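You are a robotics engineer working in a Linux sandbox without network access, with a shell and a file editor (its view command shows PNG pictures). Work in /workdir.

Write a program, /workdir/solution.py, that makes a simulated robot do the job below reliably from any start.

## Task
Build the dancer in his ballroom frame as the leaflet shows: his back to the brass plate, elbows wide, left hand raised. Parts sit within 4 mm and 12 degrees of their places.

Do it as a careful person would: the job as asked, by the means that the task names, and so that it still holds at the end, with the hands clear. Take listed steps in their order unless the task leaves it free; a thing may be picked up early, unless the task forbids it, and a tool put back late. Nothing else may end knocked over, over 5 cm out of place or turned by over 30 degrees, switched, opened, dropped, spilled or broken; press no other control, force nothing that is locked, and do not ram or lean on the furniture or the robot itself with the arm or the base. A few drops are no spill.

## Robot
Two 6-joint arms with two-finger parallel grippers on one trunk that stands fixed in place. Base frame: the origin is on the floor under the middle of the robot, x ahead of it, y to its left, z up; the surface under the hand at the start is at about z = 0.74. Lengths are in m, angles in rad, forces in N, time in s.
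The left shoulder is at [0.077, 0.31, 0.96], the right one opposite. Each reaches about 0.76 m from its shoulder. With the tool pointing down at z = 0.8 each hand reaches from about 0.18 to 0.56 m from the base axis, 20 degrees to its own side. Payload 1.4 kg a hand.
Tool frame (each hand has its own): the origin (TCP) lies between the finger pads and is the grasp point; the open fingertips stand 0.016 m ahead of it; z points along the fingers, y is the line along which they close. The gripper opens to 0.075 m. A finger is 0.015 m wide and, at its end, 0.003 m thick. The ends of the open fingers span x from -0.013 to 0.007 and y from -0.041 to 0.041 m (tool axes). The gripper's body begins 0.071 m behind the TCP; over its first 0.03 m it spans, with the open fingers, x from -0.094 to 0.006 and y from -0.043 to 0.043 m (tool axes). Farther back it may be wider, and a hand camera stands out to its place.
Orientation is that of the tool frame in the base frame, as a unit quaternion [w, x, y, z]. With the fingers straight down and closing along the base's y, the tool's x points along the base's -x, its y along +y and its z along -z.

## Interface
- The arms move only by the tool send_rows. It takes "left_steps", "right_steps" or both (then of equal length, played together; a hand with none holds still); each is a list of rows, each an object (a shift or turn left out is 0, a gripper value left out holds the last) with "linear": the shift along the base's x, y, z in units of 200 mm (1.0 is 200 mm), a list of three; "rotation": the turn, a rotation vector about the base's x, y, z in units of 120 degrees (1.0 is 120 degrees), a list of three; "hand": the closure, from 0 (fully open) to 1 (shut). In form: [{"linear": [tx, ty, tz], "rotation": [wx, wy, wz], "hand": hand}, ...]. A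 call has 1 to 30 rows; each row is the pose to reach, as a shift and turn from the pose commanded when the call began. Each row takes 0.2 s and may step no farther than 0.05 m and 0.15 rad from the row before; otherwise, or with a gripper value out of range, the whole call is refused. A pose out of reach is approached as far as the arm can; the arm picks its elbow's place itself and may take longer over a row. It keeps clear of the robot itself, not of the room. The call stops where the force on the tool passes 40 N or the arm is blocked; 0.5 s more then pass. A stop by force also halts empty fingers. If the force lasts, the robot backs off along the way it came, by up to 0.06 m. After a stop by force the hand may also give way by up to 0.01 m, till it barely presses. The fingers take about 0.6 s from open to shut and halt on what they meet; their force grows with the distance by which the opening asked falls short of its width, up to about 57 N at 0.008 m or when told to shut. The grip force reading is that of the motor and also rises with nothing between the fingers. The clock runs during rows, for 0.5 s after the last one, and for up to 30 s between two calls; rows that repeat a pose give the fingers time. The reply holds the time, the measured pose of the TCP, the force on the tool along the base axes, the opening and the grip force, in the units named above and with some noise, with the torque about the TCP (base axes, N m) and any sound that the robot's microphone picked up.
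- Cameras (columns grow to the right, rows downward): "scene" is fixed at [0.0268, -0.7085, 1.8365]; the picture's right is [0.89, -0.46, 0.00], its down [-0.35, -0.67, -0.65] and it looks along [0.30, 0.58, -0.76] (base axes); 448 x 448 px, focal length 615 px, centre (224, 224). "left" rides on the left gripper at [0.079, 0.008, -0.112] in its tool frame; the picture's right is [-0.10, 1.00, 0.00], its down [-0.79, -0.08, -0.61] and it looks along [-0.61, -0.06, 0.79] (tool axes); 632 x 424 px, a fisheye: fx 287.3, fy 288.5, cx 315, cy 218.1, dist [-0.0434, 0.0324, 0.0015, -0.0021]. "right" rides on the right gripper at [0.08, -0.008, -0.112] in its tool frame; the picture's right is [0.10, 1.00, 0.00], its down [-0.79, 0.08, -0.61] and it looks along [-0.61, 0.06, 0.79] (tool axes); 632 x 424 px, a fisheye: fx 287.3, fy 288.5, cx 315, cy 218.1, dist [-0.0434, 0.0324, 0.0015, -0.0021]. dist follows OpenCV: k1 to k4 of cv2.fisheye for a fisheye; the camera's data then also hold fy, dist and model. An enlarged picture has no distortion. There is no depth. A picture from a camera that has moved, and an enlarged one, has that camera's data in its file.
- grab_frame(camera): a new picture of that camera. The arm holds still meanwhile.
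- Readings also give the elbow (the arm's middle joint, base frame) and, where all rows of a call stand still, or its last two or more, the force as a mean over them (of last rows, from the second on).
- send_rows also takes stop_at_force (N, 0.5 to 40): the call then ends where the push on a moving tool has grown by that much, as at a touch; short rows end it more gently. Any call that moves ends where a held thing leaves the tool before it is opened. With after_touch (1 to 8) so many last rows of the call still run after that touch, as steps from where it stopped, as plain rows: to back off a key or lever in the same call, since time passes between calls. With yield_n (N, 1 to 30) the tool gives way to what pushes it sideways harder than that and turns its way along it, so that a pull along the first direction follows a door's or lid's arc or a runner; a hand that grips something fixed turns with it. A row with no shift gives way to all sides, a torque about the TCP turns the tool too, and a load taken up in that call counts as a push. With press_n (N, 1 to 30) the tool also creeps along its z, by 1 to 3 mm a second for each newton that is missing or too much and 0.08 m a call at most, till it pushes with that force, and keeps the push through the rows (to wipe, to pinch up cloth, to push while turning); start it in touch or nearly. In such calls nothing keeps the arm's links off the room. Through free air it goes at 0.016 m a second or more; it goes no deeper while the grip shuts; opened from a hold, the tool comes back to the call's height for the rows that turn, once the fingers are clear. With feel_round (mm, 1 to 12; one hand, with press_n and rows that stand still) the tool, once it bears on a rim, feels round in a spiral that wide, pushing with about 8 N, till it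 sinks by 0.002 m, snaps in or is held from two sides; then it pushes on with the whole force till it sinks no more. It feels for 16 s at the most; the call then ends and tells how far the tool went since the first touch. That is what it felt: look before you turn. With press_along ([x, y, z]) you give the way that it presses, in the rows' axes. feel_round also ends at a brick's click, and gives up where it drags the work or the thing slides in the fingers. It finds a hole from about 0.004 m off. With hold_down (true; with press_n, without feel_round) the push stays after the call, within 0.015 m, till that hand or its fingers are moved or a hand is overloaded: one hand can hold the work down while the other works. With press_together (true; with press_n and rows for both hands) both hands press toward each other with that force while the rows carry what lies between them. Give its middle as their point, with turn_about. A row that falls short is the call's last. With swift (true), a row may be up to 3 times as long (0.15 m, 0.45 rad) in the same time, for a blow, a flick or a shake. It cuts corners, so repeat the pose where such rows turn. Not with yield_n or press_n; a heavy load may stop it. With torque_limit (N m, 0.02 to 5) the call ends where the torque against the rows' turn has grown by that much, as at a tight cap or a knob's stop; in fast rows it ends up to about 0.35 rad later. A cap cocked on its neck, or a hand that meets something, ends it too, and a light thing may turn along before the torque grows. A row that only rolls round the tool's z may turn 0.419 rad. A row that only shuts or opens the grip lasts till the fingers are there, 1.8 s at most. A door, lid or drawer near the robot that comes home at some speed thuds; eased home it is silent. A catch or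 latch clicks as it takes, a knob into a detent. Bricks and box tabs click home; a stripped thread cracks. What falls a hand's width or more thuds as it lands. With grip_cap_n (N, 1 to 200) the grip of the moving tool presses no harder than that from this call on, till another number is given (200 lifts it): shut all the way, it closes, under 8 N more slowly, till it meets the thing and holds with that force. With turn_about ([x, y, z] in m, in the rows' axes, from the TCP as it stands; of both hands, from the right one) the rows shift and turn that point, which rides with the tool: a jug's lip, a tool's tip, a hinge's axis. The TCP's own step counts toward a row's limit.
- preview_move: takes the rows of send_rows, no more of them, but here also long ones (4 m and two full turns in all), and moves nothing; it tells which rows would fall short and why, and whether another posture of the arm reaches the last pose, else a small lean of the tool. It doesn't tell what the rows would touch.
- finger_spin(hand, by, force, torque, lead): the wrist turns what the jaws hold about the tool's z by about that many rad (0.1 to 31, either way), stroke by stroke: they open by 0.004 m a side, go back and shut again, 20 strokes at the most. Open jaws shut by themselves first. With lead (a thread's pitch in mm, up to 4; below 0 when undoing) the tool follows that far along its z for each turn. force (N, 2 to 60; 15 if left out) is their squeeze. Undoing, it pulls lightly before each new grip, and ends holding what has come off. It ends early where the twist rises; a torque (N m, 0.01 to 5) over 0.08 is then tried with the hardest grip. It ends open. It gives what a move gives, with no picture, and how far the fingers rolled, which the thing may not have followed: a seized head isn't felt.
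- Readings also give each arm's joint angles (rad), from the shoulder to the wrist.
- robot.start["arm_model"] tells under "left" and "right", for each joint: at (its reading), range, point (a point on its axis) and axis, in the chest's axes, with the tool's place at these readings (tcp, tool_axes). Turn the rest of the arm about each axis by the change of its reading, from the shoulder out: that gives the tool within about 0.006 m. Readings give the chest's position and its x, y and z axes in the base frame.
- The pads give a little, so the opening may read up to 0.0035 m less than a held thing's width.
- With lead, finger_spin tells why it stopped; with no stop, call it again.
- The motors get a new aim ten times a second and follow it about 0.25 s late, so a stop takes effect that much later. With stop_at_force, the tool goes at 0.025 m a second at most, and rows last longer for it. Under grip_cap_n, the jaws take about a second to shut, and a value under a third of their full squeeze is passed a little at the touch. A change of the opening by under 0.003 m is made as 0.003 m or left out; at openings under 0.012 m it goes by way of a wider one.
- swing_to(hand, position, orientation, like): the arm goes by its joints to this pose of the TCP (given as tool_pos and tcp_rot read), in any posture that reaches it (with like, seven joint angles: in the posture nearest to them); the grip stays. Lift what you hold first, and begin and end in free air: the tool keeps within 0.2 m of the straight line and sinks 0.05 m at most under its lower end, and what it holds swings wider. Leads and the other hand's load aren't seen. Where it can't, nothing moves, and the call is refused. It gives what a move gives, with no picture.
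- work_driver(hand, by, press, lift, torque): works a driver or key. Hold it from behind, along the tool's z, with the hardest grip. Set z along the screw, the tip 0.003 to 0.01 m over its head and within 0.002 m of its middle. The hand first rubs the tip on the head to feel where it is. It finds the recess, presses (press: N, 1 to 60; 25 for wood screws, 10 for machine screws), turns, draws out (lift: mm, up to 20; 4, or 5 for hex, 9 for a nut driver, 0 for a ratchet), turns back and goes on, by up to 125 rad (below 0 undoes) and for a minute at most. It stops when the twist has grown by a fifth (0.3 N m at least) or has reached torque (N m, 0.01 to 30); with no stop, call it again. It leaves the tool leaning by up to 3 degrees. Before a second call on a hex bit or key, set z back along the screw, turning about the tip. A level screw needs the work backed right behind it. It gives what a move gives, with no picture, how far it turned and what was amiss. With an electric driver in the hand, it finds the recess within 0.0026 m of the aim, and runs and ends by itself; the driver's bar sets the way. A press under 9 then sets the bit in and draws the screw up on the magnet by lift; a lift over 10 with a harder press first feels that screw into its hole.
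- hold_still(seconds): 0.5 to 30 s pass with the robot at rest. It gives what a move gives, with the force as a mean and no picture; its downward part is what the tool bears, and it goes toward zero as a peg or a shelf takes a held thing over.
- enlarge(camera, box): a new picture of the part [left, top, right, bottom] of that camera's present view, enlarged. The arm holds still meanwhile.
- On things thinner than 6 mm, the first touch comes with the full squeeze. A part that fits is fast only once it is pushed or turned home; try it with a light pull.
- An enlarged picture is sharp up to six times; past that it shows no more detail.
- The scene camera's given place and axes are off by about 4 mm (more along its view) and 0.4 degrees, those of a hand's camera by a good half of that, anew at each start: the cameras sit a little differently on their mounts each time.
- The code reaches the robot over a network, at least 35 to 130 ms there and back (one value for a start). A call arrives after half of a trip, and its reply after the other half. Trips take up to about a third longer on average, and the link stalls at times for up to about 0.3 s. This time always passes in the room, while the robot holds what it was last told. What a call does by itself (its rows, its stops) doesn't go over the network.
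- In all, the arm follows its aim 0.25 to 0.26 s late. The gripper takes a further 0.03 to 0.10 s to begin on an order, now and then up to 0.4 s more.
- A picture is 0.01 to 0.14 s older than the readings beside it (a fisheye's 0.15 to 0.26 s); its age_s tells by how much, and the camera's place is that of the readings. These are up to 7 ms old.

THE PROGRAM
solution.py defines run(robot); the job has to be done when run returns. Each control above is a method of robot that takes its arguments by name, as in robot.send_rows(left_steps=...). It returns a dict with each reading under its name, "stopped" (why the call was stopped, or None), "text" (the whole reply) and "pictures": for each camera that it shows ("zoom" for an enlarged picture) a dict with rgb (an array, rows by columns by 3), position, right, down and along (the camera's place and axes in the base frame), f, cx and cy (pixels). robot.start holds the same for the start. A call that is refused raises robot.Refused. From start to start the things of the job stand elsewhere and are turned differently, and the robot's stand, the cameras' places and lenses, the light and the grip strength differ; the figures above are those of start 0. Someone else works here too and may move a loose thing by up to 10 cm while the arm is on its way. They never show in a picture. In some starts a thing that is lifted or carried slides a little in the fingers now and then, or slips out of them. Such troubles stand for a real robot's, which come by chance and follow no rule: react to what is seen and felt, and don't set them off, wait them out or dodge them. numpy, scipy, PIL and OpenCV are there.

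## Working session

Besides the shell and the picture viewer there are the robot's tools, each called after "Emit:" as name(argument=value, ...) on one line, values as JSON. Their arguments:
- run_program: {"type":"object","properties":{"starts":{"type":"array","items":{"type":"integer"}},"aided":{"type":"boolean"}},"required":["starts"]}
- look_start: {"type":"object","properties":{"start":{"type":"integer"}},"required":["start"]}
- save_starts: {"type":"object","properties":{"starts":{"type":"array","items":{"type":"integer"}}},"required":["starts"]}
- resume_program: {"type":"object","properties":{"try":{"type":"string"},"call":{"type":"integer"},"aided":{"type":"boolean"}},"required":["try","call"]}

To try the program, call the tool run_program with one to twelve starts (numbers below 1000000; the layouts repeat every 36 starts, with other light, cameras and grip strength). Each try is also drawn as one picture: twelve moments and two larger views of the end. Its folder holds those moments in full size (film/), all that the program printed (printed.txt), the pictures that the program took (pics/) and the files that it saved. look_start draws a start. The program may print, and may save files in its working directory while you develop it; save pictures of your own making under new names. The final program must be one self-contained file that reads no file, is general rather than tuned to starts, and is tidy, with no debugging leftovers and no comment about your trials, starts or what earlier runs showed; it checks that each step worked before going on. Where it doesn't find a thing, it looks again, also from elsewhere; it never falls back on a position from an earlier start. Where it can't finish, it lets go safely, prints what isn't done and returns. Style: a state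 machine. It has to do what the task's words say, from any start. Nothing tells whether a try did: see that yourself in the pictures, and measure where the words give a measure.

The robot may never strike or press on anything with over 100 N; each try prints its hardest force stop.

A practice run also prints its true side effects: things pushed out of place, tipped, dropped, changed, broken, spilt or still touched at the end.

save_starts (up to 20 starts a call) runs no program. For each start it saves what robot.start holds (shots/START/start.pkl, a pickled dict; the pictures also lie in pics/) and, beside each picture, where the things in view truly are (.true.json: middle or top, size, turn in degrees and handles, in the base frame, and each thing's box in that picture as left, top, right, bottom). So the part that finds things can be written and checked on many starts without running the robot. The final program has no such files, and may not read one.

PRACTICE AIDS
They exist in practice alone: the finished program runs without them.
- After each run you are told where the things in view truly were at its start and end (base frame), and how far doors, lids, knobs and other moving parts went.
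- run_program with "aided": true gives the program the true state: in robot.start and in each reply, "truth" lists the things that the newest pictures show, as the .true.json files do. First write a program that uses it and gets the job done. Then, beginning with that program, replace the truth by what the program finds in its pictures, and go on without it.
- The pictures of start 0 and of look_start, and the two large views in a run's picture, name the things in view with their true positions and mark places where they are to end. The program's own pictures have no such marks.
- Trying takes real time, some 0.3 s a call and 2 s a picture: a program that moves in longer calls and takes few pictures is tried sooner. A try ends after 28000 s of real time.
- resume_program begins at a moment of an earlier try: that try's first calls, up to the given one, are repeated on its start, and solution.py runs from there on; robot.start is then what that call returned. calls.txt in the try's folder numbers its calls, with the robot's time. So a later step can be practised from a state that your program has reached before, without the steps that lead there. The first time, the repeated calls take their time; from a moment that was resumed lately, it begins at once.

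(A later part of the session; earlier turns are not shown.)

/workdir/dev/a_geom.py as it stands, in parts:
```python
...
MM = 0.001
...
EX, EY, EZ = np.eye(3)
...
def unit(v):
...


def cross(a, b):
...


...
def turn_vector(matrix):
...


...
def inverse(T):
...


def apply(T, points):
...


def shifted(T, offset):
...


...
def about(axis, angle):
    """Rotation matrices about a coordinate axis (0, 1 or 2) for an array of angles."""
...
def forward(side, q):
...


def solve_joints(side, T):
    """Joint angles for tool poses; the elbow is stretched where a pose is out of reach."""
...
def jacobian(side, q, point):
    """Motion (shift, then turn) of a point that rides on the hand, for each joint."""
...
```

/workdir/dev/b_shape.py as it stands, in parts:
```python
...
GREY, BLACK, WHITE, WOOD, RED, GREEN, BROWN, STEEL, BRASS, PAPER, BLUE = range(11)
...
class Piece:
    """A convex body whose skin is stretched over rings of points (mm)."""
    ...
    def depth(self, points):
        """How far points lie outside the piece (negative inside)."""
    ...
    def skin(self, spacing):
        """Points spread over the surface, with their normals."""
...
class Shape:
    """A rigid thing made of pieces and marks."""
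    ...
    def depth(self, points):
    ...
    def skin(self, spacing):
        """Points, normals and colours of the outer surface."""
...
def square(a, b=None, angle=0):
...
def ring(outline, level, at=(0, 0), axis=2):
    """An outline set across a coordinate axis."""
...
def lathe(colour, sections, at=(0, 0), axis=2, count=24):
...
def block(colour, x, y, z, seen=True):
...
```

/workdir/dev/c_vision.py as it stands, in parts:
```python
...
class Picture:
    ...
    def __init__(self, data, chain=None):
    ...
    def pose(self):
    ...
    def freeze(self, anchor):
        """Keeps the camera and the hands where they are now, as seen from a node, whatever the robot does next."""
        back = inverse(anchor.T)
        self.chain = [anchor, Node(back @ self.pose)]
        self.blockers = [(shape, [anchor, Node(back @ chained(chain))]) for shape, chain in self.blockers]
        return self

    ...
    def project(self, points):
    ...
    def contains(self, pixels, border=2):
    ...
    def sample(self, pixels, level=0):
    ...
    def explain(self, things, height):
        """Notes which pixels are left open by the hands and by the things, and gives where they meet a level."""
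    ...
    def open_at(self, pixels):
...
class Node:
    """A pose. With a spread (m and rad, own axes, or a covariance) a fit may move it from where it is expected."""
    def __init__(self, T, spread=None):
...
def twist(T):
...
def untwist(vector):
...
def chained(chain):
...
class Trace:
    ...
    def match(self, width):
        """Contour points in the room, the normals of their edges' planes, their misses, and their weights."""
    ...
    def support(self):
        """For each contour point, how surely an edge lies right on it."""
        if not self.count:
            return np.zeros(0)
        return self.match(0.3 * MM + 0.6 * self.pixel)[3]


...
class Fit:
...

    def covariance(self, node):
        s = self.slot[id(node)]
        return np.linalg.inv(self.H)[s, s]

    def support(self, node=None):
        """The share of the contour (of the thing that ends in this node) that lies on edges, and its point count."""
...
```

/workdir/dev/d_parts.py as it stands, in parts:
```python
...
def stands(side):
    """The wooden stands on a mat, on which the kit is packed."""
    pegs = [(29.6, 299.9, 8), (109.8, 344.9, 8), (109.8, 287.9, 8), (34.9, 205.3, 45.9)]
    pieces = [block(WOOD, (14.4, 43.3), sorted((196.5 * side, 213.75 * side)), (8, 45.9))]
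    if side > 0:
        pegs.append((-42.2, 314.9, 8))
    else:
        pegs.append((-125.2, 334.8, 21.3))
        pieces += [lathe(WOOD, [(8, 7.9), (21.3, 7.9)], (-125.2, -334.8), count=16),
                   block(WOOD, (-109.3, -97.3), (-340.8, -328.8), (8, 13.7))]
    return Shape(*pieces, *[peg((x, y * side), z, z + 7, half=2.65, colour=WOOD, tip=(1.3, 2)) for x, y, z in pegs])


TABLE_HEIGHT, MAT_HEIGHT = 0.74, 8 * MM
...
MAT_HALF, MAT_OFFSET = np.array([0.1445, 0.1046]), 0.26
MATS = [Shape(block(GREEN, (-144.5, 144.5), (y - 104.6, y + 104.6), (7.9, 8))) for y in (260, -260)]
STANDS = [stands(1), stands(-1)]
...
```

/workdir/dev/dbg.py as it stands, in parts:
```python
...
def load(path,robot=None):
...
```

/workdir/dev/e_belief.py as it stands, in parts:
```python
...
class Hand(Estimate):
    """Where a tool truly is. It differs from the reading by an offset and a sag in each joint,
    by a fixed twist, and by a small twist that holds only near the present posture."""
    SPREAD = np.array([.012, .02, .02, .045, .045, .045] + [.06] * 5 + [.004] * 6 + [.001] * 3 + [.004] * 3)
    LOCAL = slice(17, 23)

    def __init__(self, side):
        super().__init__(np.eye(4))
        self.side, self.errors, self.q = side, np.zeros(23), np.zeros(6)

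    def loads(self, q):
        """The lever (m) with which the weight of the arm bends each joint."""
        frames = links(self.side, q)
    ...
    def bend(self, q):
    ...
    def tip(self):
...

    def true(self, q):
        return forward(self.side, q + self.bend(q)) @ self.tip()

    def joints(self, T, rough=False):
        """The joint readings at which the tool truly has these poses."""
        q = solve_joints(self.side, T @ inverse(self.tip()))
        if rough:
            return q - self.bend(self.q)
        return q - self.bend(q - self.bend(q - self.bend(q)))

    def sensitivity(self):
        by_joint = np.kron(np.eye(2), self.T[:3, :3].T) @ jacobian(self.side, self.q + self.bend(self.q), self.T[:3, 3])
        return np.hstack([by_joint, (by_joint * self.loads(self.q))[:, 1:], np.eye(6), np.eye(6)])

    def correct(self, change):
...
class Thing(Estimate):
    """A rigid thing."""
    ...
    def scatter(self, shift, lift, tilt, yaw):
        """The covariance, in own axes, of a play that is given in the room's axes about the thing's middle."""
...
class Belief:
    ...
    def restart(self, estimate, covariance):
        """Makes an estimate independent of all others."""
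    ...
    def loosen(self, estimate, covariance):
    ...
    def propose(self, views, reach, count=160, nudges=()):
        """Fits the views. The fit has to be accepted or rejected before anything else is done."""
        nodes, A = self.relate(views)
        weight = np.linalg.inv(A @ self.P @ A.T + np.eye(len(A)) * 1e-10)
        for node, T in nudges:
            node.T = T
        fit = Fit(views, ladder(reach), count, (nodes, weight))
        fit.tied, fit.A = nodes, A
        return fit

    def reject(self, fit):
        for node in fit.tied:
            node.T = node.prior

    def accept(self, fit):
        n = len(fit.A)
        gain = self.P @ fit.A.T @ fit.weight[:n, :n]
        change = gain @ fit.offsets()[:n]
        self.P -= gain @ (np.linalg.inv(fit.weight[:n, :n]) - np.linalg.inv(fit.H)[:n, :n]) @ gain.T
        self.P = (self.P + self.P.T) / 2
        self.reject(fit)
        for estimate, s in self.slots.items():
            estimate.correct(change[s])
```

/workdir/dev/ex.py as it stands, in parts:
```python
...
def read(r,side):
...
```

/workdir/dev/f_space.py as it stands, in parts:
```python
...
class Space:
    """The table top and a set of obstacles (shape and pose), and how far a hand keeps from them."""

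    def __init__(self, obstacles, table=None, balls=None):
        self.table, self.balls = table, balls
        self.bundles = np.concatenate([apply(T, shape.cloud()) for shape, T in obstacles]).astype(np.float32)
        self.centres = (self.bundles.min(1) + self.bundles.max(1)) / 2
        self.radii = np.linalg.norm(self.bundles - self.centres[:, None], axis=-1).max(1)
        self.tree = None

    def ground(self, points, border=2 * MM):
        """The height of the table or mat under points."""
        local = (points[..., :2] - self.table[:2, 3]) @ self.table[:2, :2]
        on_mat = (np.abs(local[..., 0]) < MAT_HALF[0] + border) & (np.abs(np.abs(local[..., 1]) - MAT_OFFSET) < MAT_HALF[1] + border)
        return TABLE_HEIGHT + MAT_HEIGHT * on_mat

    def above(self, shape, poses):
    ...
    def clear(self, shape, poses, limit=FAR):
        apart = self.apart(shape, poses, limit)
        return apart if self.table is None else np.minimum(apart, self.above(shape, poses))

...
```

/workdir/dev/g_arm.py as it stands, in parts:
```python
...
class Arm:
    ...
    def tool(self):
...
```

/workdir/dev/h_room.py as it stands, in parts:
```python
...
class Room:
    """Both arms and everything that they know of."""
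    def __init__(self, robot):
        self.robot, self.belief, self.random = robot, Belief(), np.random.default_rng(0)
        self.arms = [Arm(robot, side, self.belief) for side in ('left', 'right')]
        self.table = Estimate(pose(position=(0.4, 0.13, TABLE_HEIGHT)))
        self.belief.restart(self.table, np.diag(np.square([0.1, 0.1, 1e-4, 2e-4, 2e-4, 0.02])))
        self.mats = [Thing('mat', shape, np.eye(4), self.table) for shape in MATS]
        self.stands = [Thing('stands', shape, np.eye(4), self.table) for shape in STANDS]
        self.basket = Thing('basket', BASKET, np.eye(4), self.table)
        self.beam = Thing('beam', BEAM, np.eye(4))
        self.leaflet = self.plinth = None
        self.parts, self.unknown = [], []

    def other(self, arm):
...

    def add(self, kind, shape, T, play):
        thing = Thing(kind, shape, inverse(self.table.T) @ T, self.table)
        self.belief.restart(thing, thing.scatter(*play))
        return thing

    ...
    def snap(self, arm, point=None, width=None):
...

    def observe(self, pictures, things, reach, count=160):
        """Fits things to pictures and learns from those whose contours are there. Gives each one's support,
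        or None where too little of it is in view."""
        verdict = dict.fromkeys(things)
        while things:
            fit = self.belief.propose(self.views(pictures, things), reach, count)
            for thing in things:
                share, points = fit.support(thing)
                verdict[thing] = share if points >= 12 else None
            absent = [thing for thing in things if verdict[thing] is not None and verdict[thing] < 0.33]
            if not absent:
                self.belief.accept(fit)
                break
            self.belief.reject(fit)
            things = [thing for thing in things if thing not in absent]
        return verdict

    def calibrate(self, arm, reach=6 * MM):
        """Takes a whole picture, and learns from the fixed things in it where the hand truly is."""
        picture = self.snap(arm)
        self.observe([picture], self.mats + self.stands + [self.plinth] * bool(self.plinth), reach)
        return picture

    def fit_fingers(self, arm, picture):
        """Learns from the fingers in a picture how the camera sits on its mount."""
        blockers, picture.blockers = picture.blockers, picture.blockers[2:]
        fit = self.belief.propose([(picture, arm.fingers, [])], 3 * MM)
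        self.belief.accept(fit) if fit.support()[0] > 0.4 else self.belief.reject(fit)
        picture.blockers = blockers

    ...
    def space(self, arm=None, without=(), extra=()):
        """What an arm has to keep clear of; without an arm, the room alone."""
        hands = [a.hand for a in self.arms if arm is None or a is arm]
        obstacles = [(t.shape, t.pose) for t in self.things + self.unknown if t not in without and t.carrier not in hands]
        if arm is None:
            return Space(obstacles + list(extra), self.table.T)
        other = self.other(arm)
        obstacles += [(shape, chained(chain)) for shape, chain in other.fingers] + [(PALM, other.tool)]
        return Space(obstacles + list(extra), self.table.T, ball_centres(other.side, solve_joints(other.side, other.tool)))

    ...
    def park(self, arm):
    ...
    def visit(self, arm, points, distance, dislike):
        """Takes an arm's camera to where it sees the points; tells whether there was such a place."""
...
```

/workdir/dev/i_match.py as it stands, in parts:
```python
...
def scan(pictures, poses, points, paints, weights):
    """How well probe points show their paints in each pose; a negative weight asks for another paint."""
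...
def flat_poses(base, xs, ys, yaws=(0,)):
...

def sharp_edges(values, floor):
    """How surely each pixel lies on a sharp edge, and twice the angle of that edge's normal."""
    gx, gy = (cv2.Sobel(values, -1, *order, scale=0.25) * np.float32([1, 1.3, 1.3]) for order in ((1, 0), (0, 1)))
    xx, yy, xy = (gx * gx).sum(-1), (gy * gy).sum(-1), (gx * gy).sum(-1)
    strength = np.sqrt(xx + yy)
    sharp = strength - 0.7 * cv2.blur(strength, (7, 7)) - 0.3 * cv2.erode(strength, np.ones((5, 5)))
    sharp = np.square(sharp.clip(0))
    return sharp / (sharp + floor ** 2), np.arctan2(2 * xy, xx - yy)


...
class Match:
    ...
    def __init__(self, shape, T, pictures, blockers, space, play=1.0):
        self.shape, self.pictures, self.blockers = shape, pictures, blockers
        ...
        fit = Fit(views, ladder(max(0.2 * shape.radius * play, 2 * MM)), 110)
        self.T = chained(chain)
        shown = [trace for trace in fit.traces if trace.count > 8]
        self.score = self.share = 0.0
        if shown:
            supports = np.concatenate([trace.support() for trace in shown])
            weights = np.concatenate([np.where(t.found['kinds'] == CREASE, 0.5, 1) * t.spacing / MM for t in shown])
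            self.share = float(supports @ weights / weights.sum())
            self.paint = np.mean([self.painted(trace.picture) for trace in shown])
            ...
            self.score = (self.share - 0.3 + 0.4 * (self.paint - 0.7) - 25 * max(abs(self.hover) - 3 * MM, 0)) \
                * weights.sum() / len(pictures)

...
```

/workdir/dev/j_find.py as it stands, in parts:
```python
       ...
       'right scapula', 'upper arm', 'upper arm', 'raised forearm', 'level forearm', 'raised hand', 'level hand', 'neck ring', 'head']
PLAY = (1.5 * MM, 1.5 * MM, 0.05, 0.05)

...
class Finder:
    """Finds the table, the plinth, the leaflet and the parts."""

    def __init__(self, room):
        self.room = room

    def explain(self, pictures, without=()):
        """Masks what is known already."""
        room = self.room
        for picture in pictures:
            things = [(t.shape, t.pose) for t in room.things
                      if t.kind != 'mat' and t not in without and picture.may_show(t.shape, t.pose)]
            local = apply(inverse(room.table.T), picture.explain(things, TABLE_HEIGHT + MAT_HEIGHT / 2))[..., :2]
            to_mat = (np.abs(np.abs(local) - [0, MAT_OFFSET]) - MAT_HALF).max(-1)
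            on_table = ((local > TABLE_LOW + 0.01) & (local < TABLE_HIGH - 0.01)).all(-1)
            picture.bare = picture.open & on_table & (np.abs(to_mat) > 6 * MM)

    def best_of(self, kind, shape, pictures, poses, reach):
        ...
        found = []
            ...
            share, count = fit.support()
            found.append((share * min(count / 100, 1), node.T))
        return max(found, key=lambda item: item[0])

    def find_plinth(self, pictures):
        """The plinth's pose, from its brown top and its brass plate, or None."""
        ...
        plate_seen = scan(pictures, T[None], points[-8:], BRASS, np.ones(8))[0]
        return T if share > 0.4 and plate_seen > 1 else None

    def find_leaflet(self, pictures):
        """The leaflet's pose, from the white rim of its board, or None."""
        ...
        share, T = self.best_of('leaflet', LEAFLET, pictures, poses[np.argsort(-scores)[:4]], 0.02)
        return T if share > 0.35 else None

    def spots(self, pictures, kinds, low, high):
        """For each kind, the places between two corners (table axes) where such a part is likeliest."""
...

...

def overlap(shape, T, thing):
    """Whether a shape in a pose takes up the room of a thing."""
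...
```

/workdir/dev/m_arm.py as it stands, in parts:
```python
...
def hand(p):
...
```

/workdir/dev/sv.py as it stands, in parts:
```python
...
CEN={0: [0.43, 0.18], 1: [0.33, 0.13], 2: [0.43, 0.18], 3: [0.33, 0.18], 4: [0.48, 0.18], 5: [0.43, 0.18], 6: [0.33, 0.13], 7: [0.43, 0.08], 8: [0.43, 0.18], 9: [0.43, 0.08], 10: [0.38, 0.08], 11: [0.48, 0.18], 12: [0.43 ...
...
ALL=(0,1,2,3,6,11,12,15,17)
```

```bash
cd /workdir/dev; cat > t3.py <<'E'
from sv import *
from scipy.optimize import least_squares
D=pickle.load(open('cam.pkl','rb'))
def model(opts,S,show=False):
    rows=[r for r in D[S] if r[5][1]>280];arms=[]
    for side in ('left','right'):
        rr=[r for r in rows if r[0]==side];q=np.array([r[1] for r in rr]);C=np.array([r[2] for r in rr]);cam=rr[0][4]
        W=[np.linalg.cholesky(np.linalg.inv(r[3]+np.diag(np.repeat([.0003,.001],3)**2))).T for r in rr]
        H=Hand(side);L=H.loads(q);d=np.sign(np.diff(q,axis=0,prepend=q[:1]))
        for i in range(1,len(d)):
            if not d[i].any(): d[i]=d[i-1]
        arms.append((side,q,C,cam,W,L,d,[r[6] for r in rr]))
    o=lambda k,v,n:[v if k in opts else 1e-6]*n
    sp=np.array([.012,.02,.02,.05,.05,.05]+[.06]*6+[.004]*6+o('bpos',.005,3)+o('brot',.02,3)+o('dir',.005,6)+o('sign',.01,6)+o('gain',.01,6))
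    ts=np.array([.02,.02]+o('tz',.005,1)+o('ttilt',.02,2)+[1e-6]);ms=np.array([.01,.01,.03])
    def f(zz,raw=False):
        tab=pose(position=(*CEN[S],.74))@untwist(zz[-6:]*ts);out=[];E=[]
        mats=np.array([tab@pose(about(2,v[2]),(v[0],v[1]+y,0))@pose(position=(0,-y,0)) for v,y in zip(zz[84:90].reshape(2,3)*ms,(.26,-.26))])
        for k,(side,q,C,cam,W,L,d,m) in enumerate(arms):
            x=zz[42*k:42*k+42]*sp;qq=q+x[:6]+x[6:12]*L+x[24:30]*d+x[30:36]*np.tanh(L/.01)+x[36:42]*q
            B=pose(position=BASE[side]);T=B@untwist(x[18:24])@inverse(B)@forward(side,qq)@untwist(x[12:18])@cam
            M=inverse(mats[m]@C)@T;e=np.hstack([M[:,:3,3],turn_vector(M[:,:3,:3])]);E.append(e);out+=[w@v for w,v in zip(W,e)]
        return np.concatenate(E) if raw else np.concatenate(out+[zz])
    s=least_squares(f,np.zeros(96))
    if show:
        print(S,'table',(s.x[-6:]*ts*1000).round(0),(s.x[84:90].reshape(2,3)*ms*1000).round(0).tolist())
        for k in (0,1): print('    ',(s.x[42*k:42*k+42]*sp*1000).round(0).astype(int).reshape(7,6)[[0,1,2,4,5]].tolist())
    return 2*s.cost,np.sqrt((f(s.x,True)**2).mean(0))*1000
for opts in ((),('tz',),('tz','ttilt'),('dir',),('tz','ttilt','dir'),('tz','ttilt','sign'),('tz','ttilt','gain'),('tz','ttilt','brot'),('tz','ttilt','bpos'),('tz','ttilt','dir','sign')):
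    r=[model(opts,S,len(opts)>3) for S in ALL]
    print(opts,np.array([x[0] for x in r]).round(0),np.mean([x[1] for x in r],0))
E
python t3.py
```

```text
() [227. 352. 261. 183. 220. 274. 166. 328. 209.] [2.13 3.01 1.76 7.69 5.8  3.86]
('tz',) [207. 345. 246. 178. 218. 273. 146. 273. 205.] [2.11 2.96 1.72 7.49 5.75 3.87]
('tz', 'ttilt') [100. 182. 129. 109.  93. 184. 106. 116. 171.] [1.5  1.83 1.38 4.31 4.08 3.16]
('dir',) [143. 242. 152. 121. 160. 231. 128. 276. 140.] [2.03 3.01 1.72 7.51 5.34 3.68]
('tz', 'ttilt', 'dir') [ 58. 130.  59.  75.  63. 135.  82.  86. 109.] [1.42 1.79 1.33 4.19 3.77 2.71]
('tz', 'ttilt', 'sign') [ 84. 158.  97.  88.  79. 162.  91.  99. 154.] [1.49 1.82 1.36 4.21 4.03 3.02]
('tz', 'ttilt', 'gain') [ 83. 147. 101.  82.  73. 149.  93. 102. 123.] [1.46 1.81 1.35 4.31 3.95 2.82]
('tz', 'ttilt', 'brot') [ 94. 172. 126. 103.  84. 144.  93. 111. 115.] [1.51 1.76 1.39 4.23 4.16 2.96]
('tz', 'ttilt', 'bpos') [ 95. 144. 125. 103.  83. 149. 106.  99. 104.] [1.42 1.78 1.36 4.23 3.96 3.11]
0 table [-10.   0.  -3.  -2.  24.   0.] [[-5.0, 0.0, 11.0], [2.0, -0.0, 13.0]]
     [[10, -3, -1, 42, -21, 8], [0, 47, 3, 13, 13, 3], [1, -1, -1, -3, -4, 0], [-2, -2, 0, -1, 0, -1], [0, -1, 0, 2, 2, 8]]
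     [[15, -6, 8, 2, -8, -65], [0, 30, -4, 23, 13, 0], [1, 1, -2, 1, 0, 0], [-3, 2, 0, -1, 2, -2], [0, -2, 2, 4, 2, -1]]
1 table [-12.  -2.  -3.   3.  16.  -0.] [[10.0, -2.0, -18.0], [-13.0, 2.0, -37.0]]
     [[-20, 1, 7, -6, 6, -21], [0, 20, 4, 31, -23, 5], [3, -1, -2, 4, -3, 0], [-2, 0, -1, 0, 0, 1], [0, 0, 2, 2, 2, 13]]
     [[-11, 5, 7, 28, -13, -14], [0, 21, -4, -5, 9, 0], [3, 2, 0, 6, 0, 0], [-3, -1, 0, 0, -2, 0], [0, 1, 2, 6, 3, 1]]
2 table [-7. -8. -2. -0. 20. -0.] [[4.0, -1.0, -17.0], [-5.0, -1.0, -19.0]]
     [[-8, -2, -1, 7, -31, -5], [0, 29, -2, 24, 9, 2], [-1, -2, 0, 5, -4, 0], [-2, 0, 1, 0, -1, 0], [0, 0, 0, 4, 2, 6]]
     [[-17, -5, 15, 38, -4, -16], [0, 31, -20, 25, 1, 0], [0, 0, -3, 2, -3, 0], [-3, -1, -1, 0, 0, -1], [0, -1, 4, 1, 4, -1]]
3 table [-6.  5. -1. -2. 16.  0.] [[-3.0, -5.0, 10.0], [2.0, 6.0, 52.0]]
     [[7, -4, 11, 21, -13, 58], [0, 37, -21, -17, -33, 0], [0, 2, -1, 3, -2, 0], [0, 0, -1, 0, 1, -1], [0, -1, 3, 4, 0, 0]]
     [[5, 1, 7, 4, 5, -27], [0, 21, -36, 27, 37, -4], [-1, 2, 3, -1, -1, 0], [-1, 0, 1, -1, 0, 2], [0, 0, 2, 3, -1, -11]]
6 table [-1. -1. -3. -3. 24. -0.] [[6.0, -0.0, -18.0], [-6.0, 0.0, -22.0]]
     [[-23, 6, -6, -19, 40, 4], [0, 29, -25, 17, -12, -1], [1, 2, -2, -2, 0, 0], [-2, 0, -2, -2, -3, 0], [0, 2, -1, 2, 2, -3]]
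     [[-29, 2, 2, 24, 25, 86], [0, 44, -15, 20, -4, 1], [3, -1, 2, 3, -1, 1], [-2, 0, 1, -1, 0, 0], [0, 1, 1, 3, 3, 3]]
11 table [-6. -8. -5. -1. 18. -0.] [[7.0, -1.0, -27.0], [-8.0, -1.0, -28.0]]
     [[-42, 1, -2, -11, 42, 53], [0, 22, 28, 28, -28, 1], [4, -1, -5, 7, -1, 0], [0, -1, 0, -1, 1, 0], [0, 0, -1, 0, 5, 4]]
     [[-19, 8, 3, 67, -15, 14], [0, 11, -8, 51, -34, 1], [-3, 2, 2, 2, 0, 0], [-3, 1, 0, 0, -2, 0], [0, 2, 1, 4, 0, 3]]
12 table [-4. -0. -1. -6. 16. -0.] [[-7.0, -0.0, 8.0], [6.0, 0.0, 0.0]]
     [[-1, 0, 7, 21, 9, -45], [0, 29, -24, -41, -27, 0], [0, 0, -1, -1, 0, 0], [-1, 0, 0, 0, 0, -2], [0, 0, 2, 3, 3, 0]]
     [[1, -5, 3, -39, 0, -1], [0, 27, -43, -15, 8, -2], [-1, 0, 0, 0, -3, 0], [0, 1, 0, -2, 1, -3], [0, -1, 1, 3, 4, -6]]
15 table [-10.   2.   1.   0.  18.   0.] [[-3.0, -1.0, 9.0], [1.0, 1.0, 5.0]]
     [[18, 2, -9, 43, -35, 13], [0, 32, 10, 20, -19, 3], [-3, 2, 1, 0, -5, 0], [-2, -1, -1, 0, 1, 0], [0, 0, -2, 3, 3, 7]]
     [[9, -8, 7, 19, -9, 33], [0, 34, -4, 71, -24, -1], [0, -1, -3, 2, -1, 0], [-1, -1, 0, 0, 0, -1], [0, -2, 2, 1, 3, -4]]
17 table [-4.  9. -1.  2. 11.  0.] [[-8.0, 1.0, 30.0], [7.0, 1.0, 30.0]]
     [[31, -1, 1, 23, -6, 67], [0, 19, 16, -3, -14, -2], [0, 1, 2, 2, 3, 0], [-3, -1, -1, -1, 0, 0], [0, 0, 0, 3, 3, -6]]
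     [[49, -19, 19, -62, -43, 27], [0, 55, -49, -7, 5, -1], [0, 1, -1, 3, 0, 0], [-3, 0, 2, 2, 0, 1], [0, -5, 5, 4, 1, -2]]
('tz', 'ttilt', 'dir', 'sign') [ 51. 104.  46.  60.  54. 117.  70.  74.  87.] [1.4  1.76 1.29 4.09 3.72 2.51]
```

```bash
cd /workdir/dev; python - <<'E'
def sub(f,*pairs):
    s=open(f).read()
    for a,b in pairs:
        assert s.count(a)==1,(f,a,s.count(a))
        s=s.replace(a,b)
    open(f,'w').write(s)
open('ed.py','w').write('''def sub(f,*pairs):
    s=open('/workdir/dev/'+f).read()
    for a,b in pairs:
        assert s.count(a)==1,(f,a,s.count(a))
        s=s.replace(a,b)
    open('/workdir/dev/'+f,'w').write(s)
''')
sub('c_vision.py',('''        return self.match(0.3 * MM + 0.6 * self.pixel)[3]
''','''        misses = np.einsum('nkj,nj->nk', self.planes, apply(inverse(self.picture.pose) @ chained(self.chain), self.found['points']))
        return (self.worth.clip(max=1) ** 1.5 * np.exp(-0.5 * (misses / (0.4 * MM + 0.6 * self.pixel)) ** 2)).max(1)
'''),
('''        self.chain = [anchor, Node(back @ self.pose)]
''','''        self.chain = [anchor, Node(back @ self.pose), Node(np.eye(4), [0.5 * MM, 0.003])]
'''))
sub('e_belief.py',('''It differs from the reading by an offset and a sag in each joint,
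    by a fixed twist, and by a small twist that holds only near the present posture."""
    SPREAD = np.array([.012, .02, .02, .045, .045, .045] + [.06] * 5 + [.004] * 6 + [.001] * 3 + [.004] * 3)
''','''It differs from the reading by an offset and a sag in each joint, by a fixed twist,
    by a small twist that holds only near the present posture, and by a twist of the arm's base."""
    SPREAD = np.array([.012, .02, .02, .045, .045, .045] + [.05] * 5 + [.004] * 6 + [.001] * 3 + [.004] * 3
                      + [.007, .004, .004, .008, .02, .001])
'''),('np.zeros(23), np.zeros(6)','np.zeros(len(self.SPREAD)), np.zeros(6)'),
('''    def true(self, q):
        return forward(self.side, q + self.bend(q)) @ self.tip()
''','''    def stand(self):
        base = pose(position=BASE[self.side])
        return base @ untwist(self.errors[23:]) @ inverse(base)

    def true(self, q):
        return self.stand() @ forward(self.side, q + self.bend(q)) @ self.tip()
'''),('solve_joints(self.side, T @ inverse(self.tip()))','solve_joints(self.side, inverse(self.stand()) @ T @ inverse(self.tip()))'),
('''        by_joint = np.kron(np.eye(2), self.T[:3, :3].T) @ jacobian(self.side, self.q + self.bend(self.q), self.T[:3, 3])
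        return np.hstack([by_joint, (by_joint * self.loads(self.q))[:, 1:], np.eye(6), np.eye(6)])
''','''        back = np.kron(np.eye(2), self.T[:3, :3].T)
        by_joint = back @ jacobian(self.side, self.q + self.bend(self.q), self.T[:3, 3])
        by_base = np.eye(6)
        by_base[:3, 3:] = cross(np.eye(3), self.T[:3, 3] - BASE[self.side]).T
        return np.hstack([by_joint, (by_joint * self.loads(self.q))[:, 1:], np.eye(6), np.eye(6), back @ by_base])
'''))
sub('d_parts.py',('''MATS = [Shape(block(GREEN, (-144.5, 144.5), (y - 104.6, y + 104.6), (7.9, 8))) for y in (260, -260)]''',
'''MAT = Shape(block(GREEN, (-144.5, 144.5), (-104.6, 104.6), (7.9, 8)))'''),
('''    pegs = [(29.6, 299.9, 8), (109.8, 344.9, 8), (109.8, 287.9, 8), (34.9, 205.3, 45.9)]
    pieces = [block(WOOD, (14.4, 43.3), sorted((196.5 * side, 213.75 * side)), (8, 45.9))]
    if side > 0:
        pegs.append((-42.2, 314.9, 8))
    else:
        pegs.append((-125.2, 334.8, 21.3))
        pieces += [lathe(WOOD, [(8, 7.9), (21.3, 7.9)], (-125.2, -334.8), count=16),
                   block(WOOD, (-109.3, -97.3), (-340.8, -328.8), (8, 13.7))]
''','''    pegs = [(29.6, 39.9, 8), (109.8, 84.9, 8), (109.8, 27.9, 8), (34.9, -54.7, 45.9)]
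    pieces = [block(WOOD, (14.4, 43.3), sorted((-63.5 * side, -46.25 * side)), (8, 45.9))]
    if side > 0:
        pegs.append((-42.2, 54.9, 8))
    else:
        pegs.append((-125.2, 74.8, 21.3))
        pieces += [lathe(WOOD, [(8, 7.9), (21.3, 7.9)], (-125.2, -74.8), count=16),
                   block(WOOD, (-109.3, -97.3), (-80.8, -68.8), (8, 13.7))]
'''))
sub('f_space.py',('''    def __init__(self, obstacles, table=None, balls=None):
        self.table, self.balls = table, balls
''','''    def __init__(self, obstacles, mats=None, balls=None):
        self.mats, self.balls = mats, balls
'''),('''    def ground(self, points, border=2 * MM):
        """The height of the table or mat under points."""
        local = (points[..., :2] - self.table[:2, 3]) @ self.table[:2, :2]
        on_mat = (np.abs(local[..., 0]) < MAT_HALF[0] + border) & (np.abs(np.abs(local[..., 1]) - MAT_OFFSET) < MAT_HALF[1] + border)
        return TABLE_HEIGHT + MAT_HEIGHT * on_mat
''','''    def off_mats(self, points):
        """How far points lie beside the nearer mat (negative over it)."""
        return np.minimum(*[(np.abs((points[..., :2] - T[:2, 3]) @ T[:2, :2]) - MAT_HALF).max(-1) for T in self.mats])

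    def ground(self, points, border=2 * MM):
        """The height of the table or mat under points."""
        return TABLE_HEIGHT + MAT_HEIGHT * (self.off_mats(points) < border)
'''),('apart if self.table is None','apart if self.mats is None'))
sub('h_room.py',('''np.square([0.1, 0.1, 1e-4, 2e-4, 2e-4, 0.02])))
        self.mats = [Thing('mat', shape, np.eye(4), self.table) for shape in MATS]
        self.stands = [Thing('stands', shape, np.eye(4), self.table) for shape in STANDS]
''','''np.square([0.1, 0.1, 1e-4, 2e-4, 2e-4, 0.01])))
        self.mats = [self.add('mat', MAT, shifted(self.table.T, side * MAT_OFFSET * EY), (6 * MM, 1e-4, 2e-4, 0.025), self.table)
                     for side in (1, -1)]
        self.stands = [Thing('stands', shape, np.eye(4), mat) for shape, mat in zip(STANDS, self.mats)]
'''),('''    def add(self, kind, shape, T, play):
        thing = Thing(kind, shape, inverse(self.table.T) @ T, self.table)
''','''    def mat_near(self, point):
        return self.mats[int(point[1] < self.table.T[1, 3])]

    def add(self, kind, shape, T, play, carrier=None):
        carrier = carrier or self.mat_near(T[:3, 3])
        thing = Thing(kind, shape, inverse(carrier.pose) @ T, carrier)
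'''),('''            return Space(obstacles + list(extra), self.table.T)''','''            return Space(obstacles + list(extra), mats)'''),
('''list(extra), self.table.T, ball''','''list(extra), mats, ball'''),
('''        if arm is None:
''','''        mats = [mat.pose for mat in self.mats]
        if arm is None:
'''))
sub('c_vision.py',('back = inverse(anchor.T)\n        self.chain = [anchor, Node','back = inverse(anchor.pose)\n        self.chain = anchor.chain + [Node'),
('(shape, [anchor, Node(back @ chained(chain))])','(shape, anchor.chain + [Node(back @ chained(chain))])'))
sub('i_match.py',('''        self.T = chained(chain)
        shown''','''        self.T = chained(chain)
        self.judge(fit, space)
        for node in fit.nodes:
            node.T = node.prior

    def judge(self, fit, space):
        shape, shown'''),('''shape, shown = [trace''','''shape, shown = self.shape, [trace'''),('* weights.sum() / len(pictures)','* weights.sum() / len(self.pictures)'))
sub('j_find.py',('''            local = apply(inverse(room.table.T), picture.explain(things, TABLE_HEIGHT + MAT_HEIGHT / 2))[..., :2]
            to_mat = (np.abs(np.abs(local) - [0, MAT_OFFSET]) - MAT_HALF).max(-1)
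''','''            points = picture.explain(things, TABLE_HEIGHT + MAT_HEIGHT / 2)
            local = apply(inverse(room.table.T), points)[..., :2]
'''),('np.abs(to_mat) > 6','np.abs(space.off_mats(points)) > 6'),('''        room = self.room
        for picture in pictures:''','''        room, space = self.room, self.room.space()
        for picture in pictures:'''),
('''            found.append((share * min(count / 100, 1), node.T))
''','''            found.append((share * min(count / 100, 1), node.T))
            fit.undo()
'''))
sub('i_match.py',('''        for node in fit.nodes:
            node.T = node.prior
''','''        fit.undo()
'''))
sub('c_vision.py',('''    def covariance(self, node):''','''    def undo(self):
        for node in self.nodes:
            node.T = node.prior

    def covariance(self, node):'''))
sub('e_belief.py',('''    def reject(self, fit):
        for node in fit.tied:
            node.T = node.prior

''',''),('        self.reject(fit)\n','        fit.undo()\n'),('accepted or rejected','accepted or undone'),('fit.tied, fit.A = nodes, A','fit.A = A'))
sub('h_room.py',('self.belief.reject(fit)\n            things','fit.undo()\n            things'),('else self.belief.reject(fit)','else fit.undo()'))
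E
grep -n "self.table" *_*.py | grep -v "^m_" | head -20
```

```text
h_room.py:23:        self.table = Estimate(pose(position=(0.4, 0.13, TABLE_HEIGHT)))
h_room.py:24:        self.belief.restart(self.table, np.diag(np.square([0.1, 0.1, 1e-4, 2e-4, 2e-4, 0.01])))
h_room.py:25:        self.mats = [self.add('mat', MAT, shifted(self.table.T, side * MAT_OFFSET * EY), (6 * MM, 1e-4, 2e-4, 0.025), self.table)
h_room.py:28:        self.basket = Thing('basket', BASKET, np.eye(4), self.table)
h_room.py:42:        return self.mats[int(point[1] < self.table.T[1, 3])]
```

```bash
cd /workdir/dev; python - <<'E'
from ed import sub
sub('j_find.py',('''    def __init__(self, room):
        self.room = room
''','''    def __init__(self, room):
        self.room = room
        self.greys = {arm: [] for arm in room.arms}
'''),
('''    def find_plinth(self, pictures):''','''    def find_table(self, pictures):
        """Places the table by its green mats; tells whether they were there."""
        room = self.room
        poses = flat_poses(pose(position=TABLE_HEIGHT * EZ), np.arange(0.22, 0.6, 0.008), np.arange(-0.06, 0.32, 0.008))
        points = np.concatenate([apply(mat.T, MAT.skin(0.02)[0][::3]) for mat in room.mats])
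        for picture in pictures:
            picture.explain([(BEAM, np.eye(4))], TABLE_HEIGHT)
        room.table.T = poses[scan(pictures, poses, points, GREEN, np.ones(len(points))).argmax()]
        room.observe(pictures, room.mats, 0.035)
        return any((share or 0) > 0.3 for share in room.observe(pictures, room.mats, 0.006).values())

    def learn_grey(self, arm, picture):
        """Learns the table's colour in the arm's camera from a whole picture."""
        self.explain([picture])
        points = flat_poses(self.room.table.T, np.arange(-0.18, 0.18, 0.01), np.arange(-0.55, 0.55, 0.01))[:, :3, 3]
        pixels = picture.project(points[self.room.space().off_mats(points) > 0.015])
        pixels = pixels[picture.open_at(pixels)]
        if len(pixels) > 50:
            self.greys[arm].append(picture.sample(pixels[None], 1)[0] + arm.grey)
            arm.grey[:] = np.median(np.concatenate(self.greys[arm]), 0)

    def find_plinth(self, pictures):'''),
('''    def spots(self, pictures''','''    def sweep(self, arm, low, high, sides=3):
        """Enlarged and whole pictures that show the table between two corners (table axes) from several sides."""
        room = self.room
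        cells = flat_poses(room.table.T, *[np.arange(a, b + 0.01, 0.04) for a, b in zip(low, high)])[:, :3, 3] + 0.02 * EZ
        cells = cells[cells[:, 0] > 0.172]
        near = np.linalg.norm(cells[:, None] - cells, axis=-1) < 0.1
        need, seen, pictures = np.full(len(cells), sides), [np.zeros_like(cells)], []
        for _ in range(5 * sides):
            for thing in filter(None, [room.basket, room.leaflet, room.plinth]):
                need[thing.shape.depth(apply(inverse(thing.pose), cells - 0.018 * EZ)) < 5 * MM] = 0
            wants = near @ need.clip(0) ** 2 * (need > 0)
            if not wants.any() or (pictures and wants.max() < 3):
                break
            k = wants.argmax()
            wanted, before = near[k] & (need > 0), need.copy()
            earlier = np.array(seen)[:, k]
            if room.visit(arm, cells[wanted], 0.34, lambda ways: 3 * (0.85 - ways[:, 2]).clip(0) + crowding(ways, earlier, 0.5)):
                pictures.append(self.take_stock(arm, pictures))
                frame = pictures[-1]
                rays = frame.pose[:3, 3] - cells
                ways = unit(rays)
                good = frame.open_at(frame.project(cells)) & (ways[:, 2] > 0.6) & (np.linalg.norm(rays, axis=1) < 0.55) \\
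                    & (ways @ frame.pose[:3, 2] < -0.72) & (np.sum(np.array(seen) * ways, -1).max(0) < np.cos(0.25))
                while (counts := near @ (good & (need > 0)) * (1 + 0.5 * wanted)).max() > 3:
                    group = near[counts.argmax()] & good & (need > 0)
                    pictures.append(room.keep(room.snap(arm, (cells[group].min(0) + cells[group].max(0)) / 2, 0.24), arm))
                    shown = good & pictures[-1].contains(pictures[-1].project(cells), 40)
                    seen.append(ways * shown[:, None])
                    need, good = need - shown, good & ~shown & ~group
            if (need == before)[wanted].mean() > 0.5:
                need -= wanted & (need == before)
        return pictures

    def take_stock(self, arm, earlier):
        """Takes a whole picture, which also tells of the hand, the plinth and the leaflet."""
        room = self.room
        picture = room.snap(arm)
        self.learn_grey(arm, picture)
        room.observe([picture], room.mats + room.stands, 0.012)
        room.fit_fingers(arm, picture)
        if room.plinth is None or not room.track(room.plinth, [picture]):
            T = self.find_plinth([picture])
            room.plinth = room.replace(room.plinth, 'plinth', PLINTH, T)
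            if room.plinth:
                room.track(room.plinth, [picture])
        frames = [p for p in earlier if p.fisheye is not None][-2:] + [picture]
        if room.leaflet is None or not room.track(room.leaflet, [picture]):
            room.leaflet = room.replace(room.leaflet, 'leaflet', LEAFLET, self.find_leaflet(frames)) 
        self.explain([picture])
        return room.keep(picture, arm)

    def survey(self):
        """Finds everything; gives the kinds of the parts that it didn't find."""
        room = self.room
        pictures = [arm.picture(room.robot.start['pictures'][arm.side]) for arm in room.arms]
        for arm, picture in zip(room.arms, pictures):
            room.fit_fingers(arm, picture)
        self.find_table(pictures)
        room.unknown = [Thing('unknown', shape, np.eye(4), room.table) for shape in UNKNOWN]
        self.store = []
        for arm, side in zip(room.arms, (1, -1)):
            room.park(room.other(arm))
            self.store.append(self.sweep(arm, (-0.17, min(side * 0.03, side * 0.47)), (0.23, max(side * 0.03, side * 0.47))))

    def spots(self, pictures'''),
('''def overlap(shape''','''def crowding(ways, earlier, width):
    """A cost for directions of view that lie near earlier ones."""
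    return 2 * (1 - np.arccos((ways @ np.reshape(earlier, (-1, 3)).T).clip(-1, 1)) / width).clip(0).sum(1)


def overlap(shape'''),
('''PLAY = (1.5''','''UNKNOWN = [Shape(block(GREY, (-220, 300), (-520, 520), (100, 110))), Shape(block(GREY, (-200, 200), (-200, 200), (110, 170))),
           Shape(Piece([ring([(140, 0), (300, 0), (450, 265), (290, 265)], y, axis=1) for y in (-520, -10)], PAPER))]
PLAY = (1.5'''))
sub('h_room.py',('''    def calibrate(self, arm, reach=6 * MM):
        """Takes a whole picture, and learns from the fixed things in it where the hand truly is."""
        picture = self.snap(arm)
        self.observe([picture], self.mats + self.stands + [self.plinth] * bool(self.plinth), reach)
        return picture
''','''    def track(self, thing, pictures):
        """Learns from a loose thing in pictures, and follows it if it has shifted a little. False if it is gone."""
        for shift in (0, 0.01):
            self.belief.loosen(thing, thing.scatter(shift, 0, 0, 10 * shift))
            share = self.observe(pictures, [thing], 5 * MM + 2 * shift, least=0.45)[thing]
            print('   track',thing.kind,shift,share)
            if share is None or share >= 0.45:
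                return True
        return False

    def replace(self, old, kind, shape, T):
        """Puts a large thing at a new pose, if there is one."""
        if T is None:
            return old
        if old is None:
            return self.add(kind, shape, T, (4 * MM, 0.2 * MM, 0.001, 0.03), self.table)
        old.put(T, self.table)
        self.belief.restart(old, old.scatter(4 * MM, 0.2 * MM, 0.001, 0.03))
        return old

    def keep(self, picture, arm):
        """Fixes a picture to the table as it is now, for use after the arm has gone on."""
        if self.plinth:
            picture.blockers.append((PLINTH, self.plinth.chain))
        return picture.freeze(self.mats[self.arms.index(arm)])
'''),('def observe(self, pictures, things, reach, count=160):','def observe(self, pictures, things, reach, count=160, least=0.25):'),('verdict[thing] < 0.33','verdict[thing] < least'),
("if fit.support()[0] > 0.4 else","if fit.support()[0] > 0.3 else"))
sub('j_find.py',("            found.append((share * min(count / 100, 1), node.T))\n","            found.append((share * min(count / 100, 1), flat(node.T)))\n"),
("        return T if share > 0.4 and","        print('   find plinth',share,plate_seen)\n        return T if share > 0.4 and"),("        return T if share > 0.35 else","        print('   find leaflet',share)\n        return T if share > 0.35 else"))
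sub('i_match.py',('def sharp_edges(','''def flat(T):
    """The nearest pose that stands level on the table."""
    return pose(about(2, np.arctan2(T[1, 0], T[0, 0])), [T[0, 3], T[1, 3], TABLE_HEIGHT])


def sharp_edges('''))
E
cat > dbg.py <<'E'
"""dev harness: call counting, checkpoints"""
import pickle,io,time,os,sys,resource
import numpy as np
from b_shape import Shape
def registry():
    R={}
    for mod in list(sys.modules.values()):
        if getattr(mod,'__file__',None) and '/workdir/dev/' in mod.__file__ and os.path.basename(mod.__file__)[1]=='_':
            for k,v in vars(mod).items():
                if isinstance(v,Shape): R[k]=v
                elif isinstance(v,(list,dict)) and k.isupper():
                    for kk,vv in (v.items() if isinstance(v,dict) else enumerate(v)):
                        if isinstance(vv,Shape): R[f'{k}/{kk}']=vv
    return R
class Spy:
    def __init__(s,robot,first=0):
        s.robot=robot;s.start=robot.start;s.Refused=robot.Refused;s.n=first;s.last=robot.start;s.t0=time.time();s.clock=0
    def __getattr__(s,name):
        f=getattr(s.robot,name)
        def call(**k):
            r=f(**k);s.n+=1;s.last=r;s.clock=r.get('clock',s.clock)
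            if r.get('stopped') or 'short' in r.get('text',''): print('   !!',s.n,name,r.get('stopped'),[l for l in r['text'].split('\n') if 'short' in l])
            for l in r.get('text','').split('\n'):
                if 'sound' in l.lower() or 'heard' in l.lower(): print('   !!',s.n,l)
            return r
        return call
    def stamp(s): return f"[{s.n} t={s.clock:.0f} real={time.time()-s.t0:.0f} cpu={time.process_time():.0f} mem={resource.getrusage(0).ru_maxrss//1024}]"
def dump(obj,path):
    ids={id(v):k for k,v in registry().items()}
    class P(pickle.Pickler):
        def persistent_id(s,o):
            if isinstance(o,Spy): return 'ROBOT'
            if isinstance(o,Shape): return ids.get(id(o))
    with open(path,'wb') as f: P(f).dump(obj)
def load(path,robot=None):
    R=registry()
    class U(pickle.Unpickler):
        def persistent_load(s,k): return robot if k=='ROBOT' else R[k]
    return U(open(path,'rb')).load()
E
cat > ../solution.py <<'E'
import os
os.environ['OMP_NUM_THREADS']=os.environ['OPENBLAS_NUM_THREADS']='1'
import sys;sys.path.insert(0,'/workdir/dev')
from j_find import *
import dbg
np.set_printoptions(precision=2,suppress=True,linewidth=170)
def run(robot):
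    sys.stdout=open('log.txt','w',1)
    robot=dbg.Spy(robot);R=Room(robot);F=Finder(R)
    ts=F.take_stock
    def take(arm,e):
        b=arm.tool.copy();p=ts(arm,e)
        print(robot.stamp(),arm.side,'corr',twist(inverse(b)@arm.tool)*1000,'local',arm.hand.errors[17:23]*1000);return p
    F.take_stock=take
    F.survey();del F.take_stock
    print(robot.stamp(),[len(s) for s in F.store])
    for a in R.arms: print(a.hand.errors*1000,a.grey)
    dbg.dump(F,'survey.pkl')
E
```

```text
(no output)
```

Emit:
run_program(starts=[1])

```text
start 1: the program ran to its end; ended at 93 s after 62 calls; force stops 0; side effects: none; picture: runs/013_start1/film.png
truly, at the start (base frame, m): figure plinth middle [0.325, 0.101, 0.822], turned -121.0 degrees; toy shoe middle [0.221, 0.32, 0.755], turned -90.0 degrees; toy shoe middle [0.208, -0.049, 0.755], turned -91.0 degrees; pelvis block middle [0.422, 0.29, 0.785], turned 79.0 degrees; chest block middle [0.528, -0.086, 0.764], turned -107.0 degrees; waist ring middle [0.214, 0.399, 0.753], turned 127.0 degrees; waist ring middle [0.205, -0.118, 0.753], turned -91.0 degrees; left scapula middle [0.296, 0.364, 0.754], turned -44.0 degrees; right scapula middle [0.343, -0.064, 0.775], turned -91.0 degrees; upper arm middle [0.328, 0.264, 0.749], turned 176.0 degrees; upper arm middle [0.274, -0.072, 0.757], turned -91.0 degrees; raised forearm middle [0.32, 0.532, 0.769], turned 171.0 degrees; level forearm middle [0.241, -0.269, 0.749], turned 104.0 degrees; raised hand middle [0.422, 0.363, 0.766], turned -17.0 degrees; level hand middle [0.369, -0.231, 0.758], turned 74.0 degrees; neck ring middle [0.287, 0.488, 0.753], turned -32.0 degrees
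truly, at the end (base frame, m): figure plinth middle [0.325, 0.101, 0.822], turned -121.0 degrees; toy shoe middle [0.221, 0.32, 0.755], turned -90.0 degrees; toy shoe middle [0.208, -0.049, 0.755], turned -91.0 degrees; pelvis block middle [0.422, 0.29, 0.785], turned 79.0 degrees; chest block middle [0.528, -0.086, 0.764], turned -107.0 degrees; waist ring middle [0.214, 0.399, 0.753], turned 127.0 degrees; waist ring middle [0.205, -0.118, 0.753], turned -91.0 degrees; left scapula middle [0.296, 0.364, 0.754], turned -44.0 degrees; right scapula middle [0.343, -0.064, 0.775], turned -91.0 degrees; upper arm middle [0.328, 0.264, 0.749], turned 176.0 degrees; upper arm middle [0.274, -0.072, 0.757], turned -91.0 degrees; raised forearm middle [0.32, 0.532, 0.769], turned 171.0 degrees; level forearm middle [0.241, -0.269, 0.749], turned 104.0 degrees; raised hand middle [0.422, 0.363, 0.766], turned -17.0 degrees; level hand middle [0.369, -0.231, 0.758], turned 74.0 degrees; neck ring middle [0.287, 0.488, 0.753], turned -32.0 degrees
```

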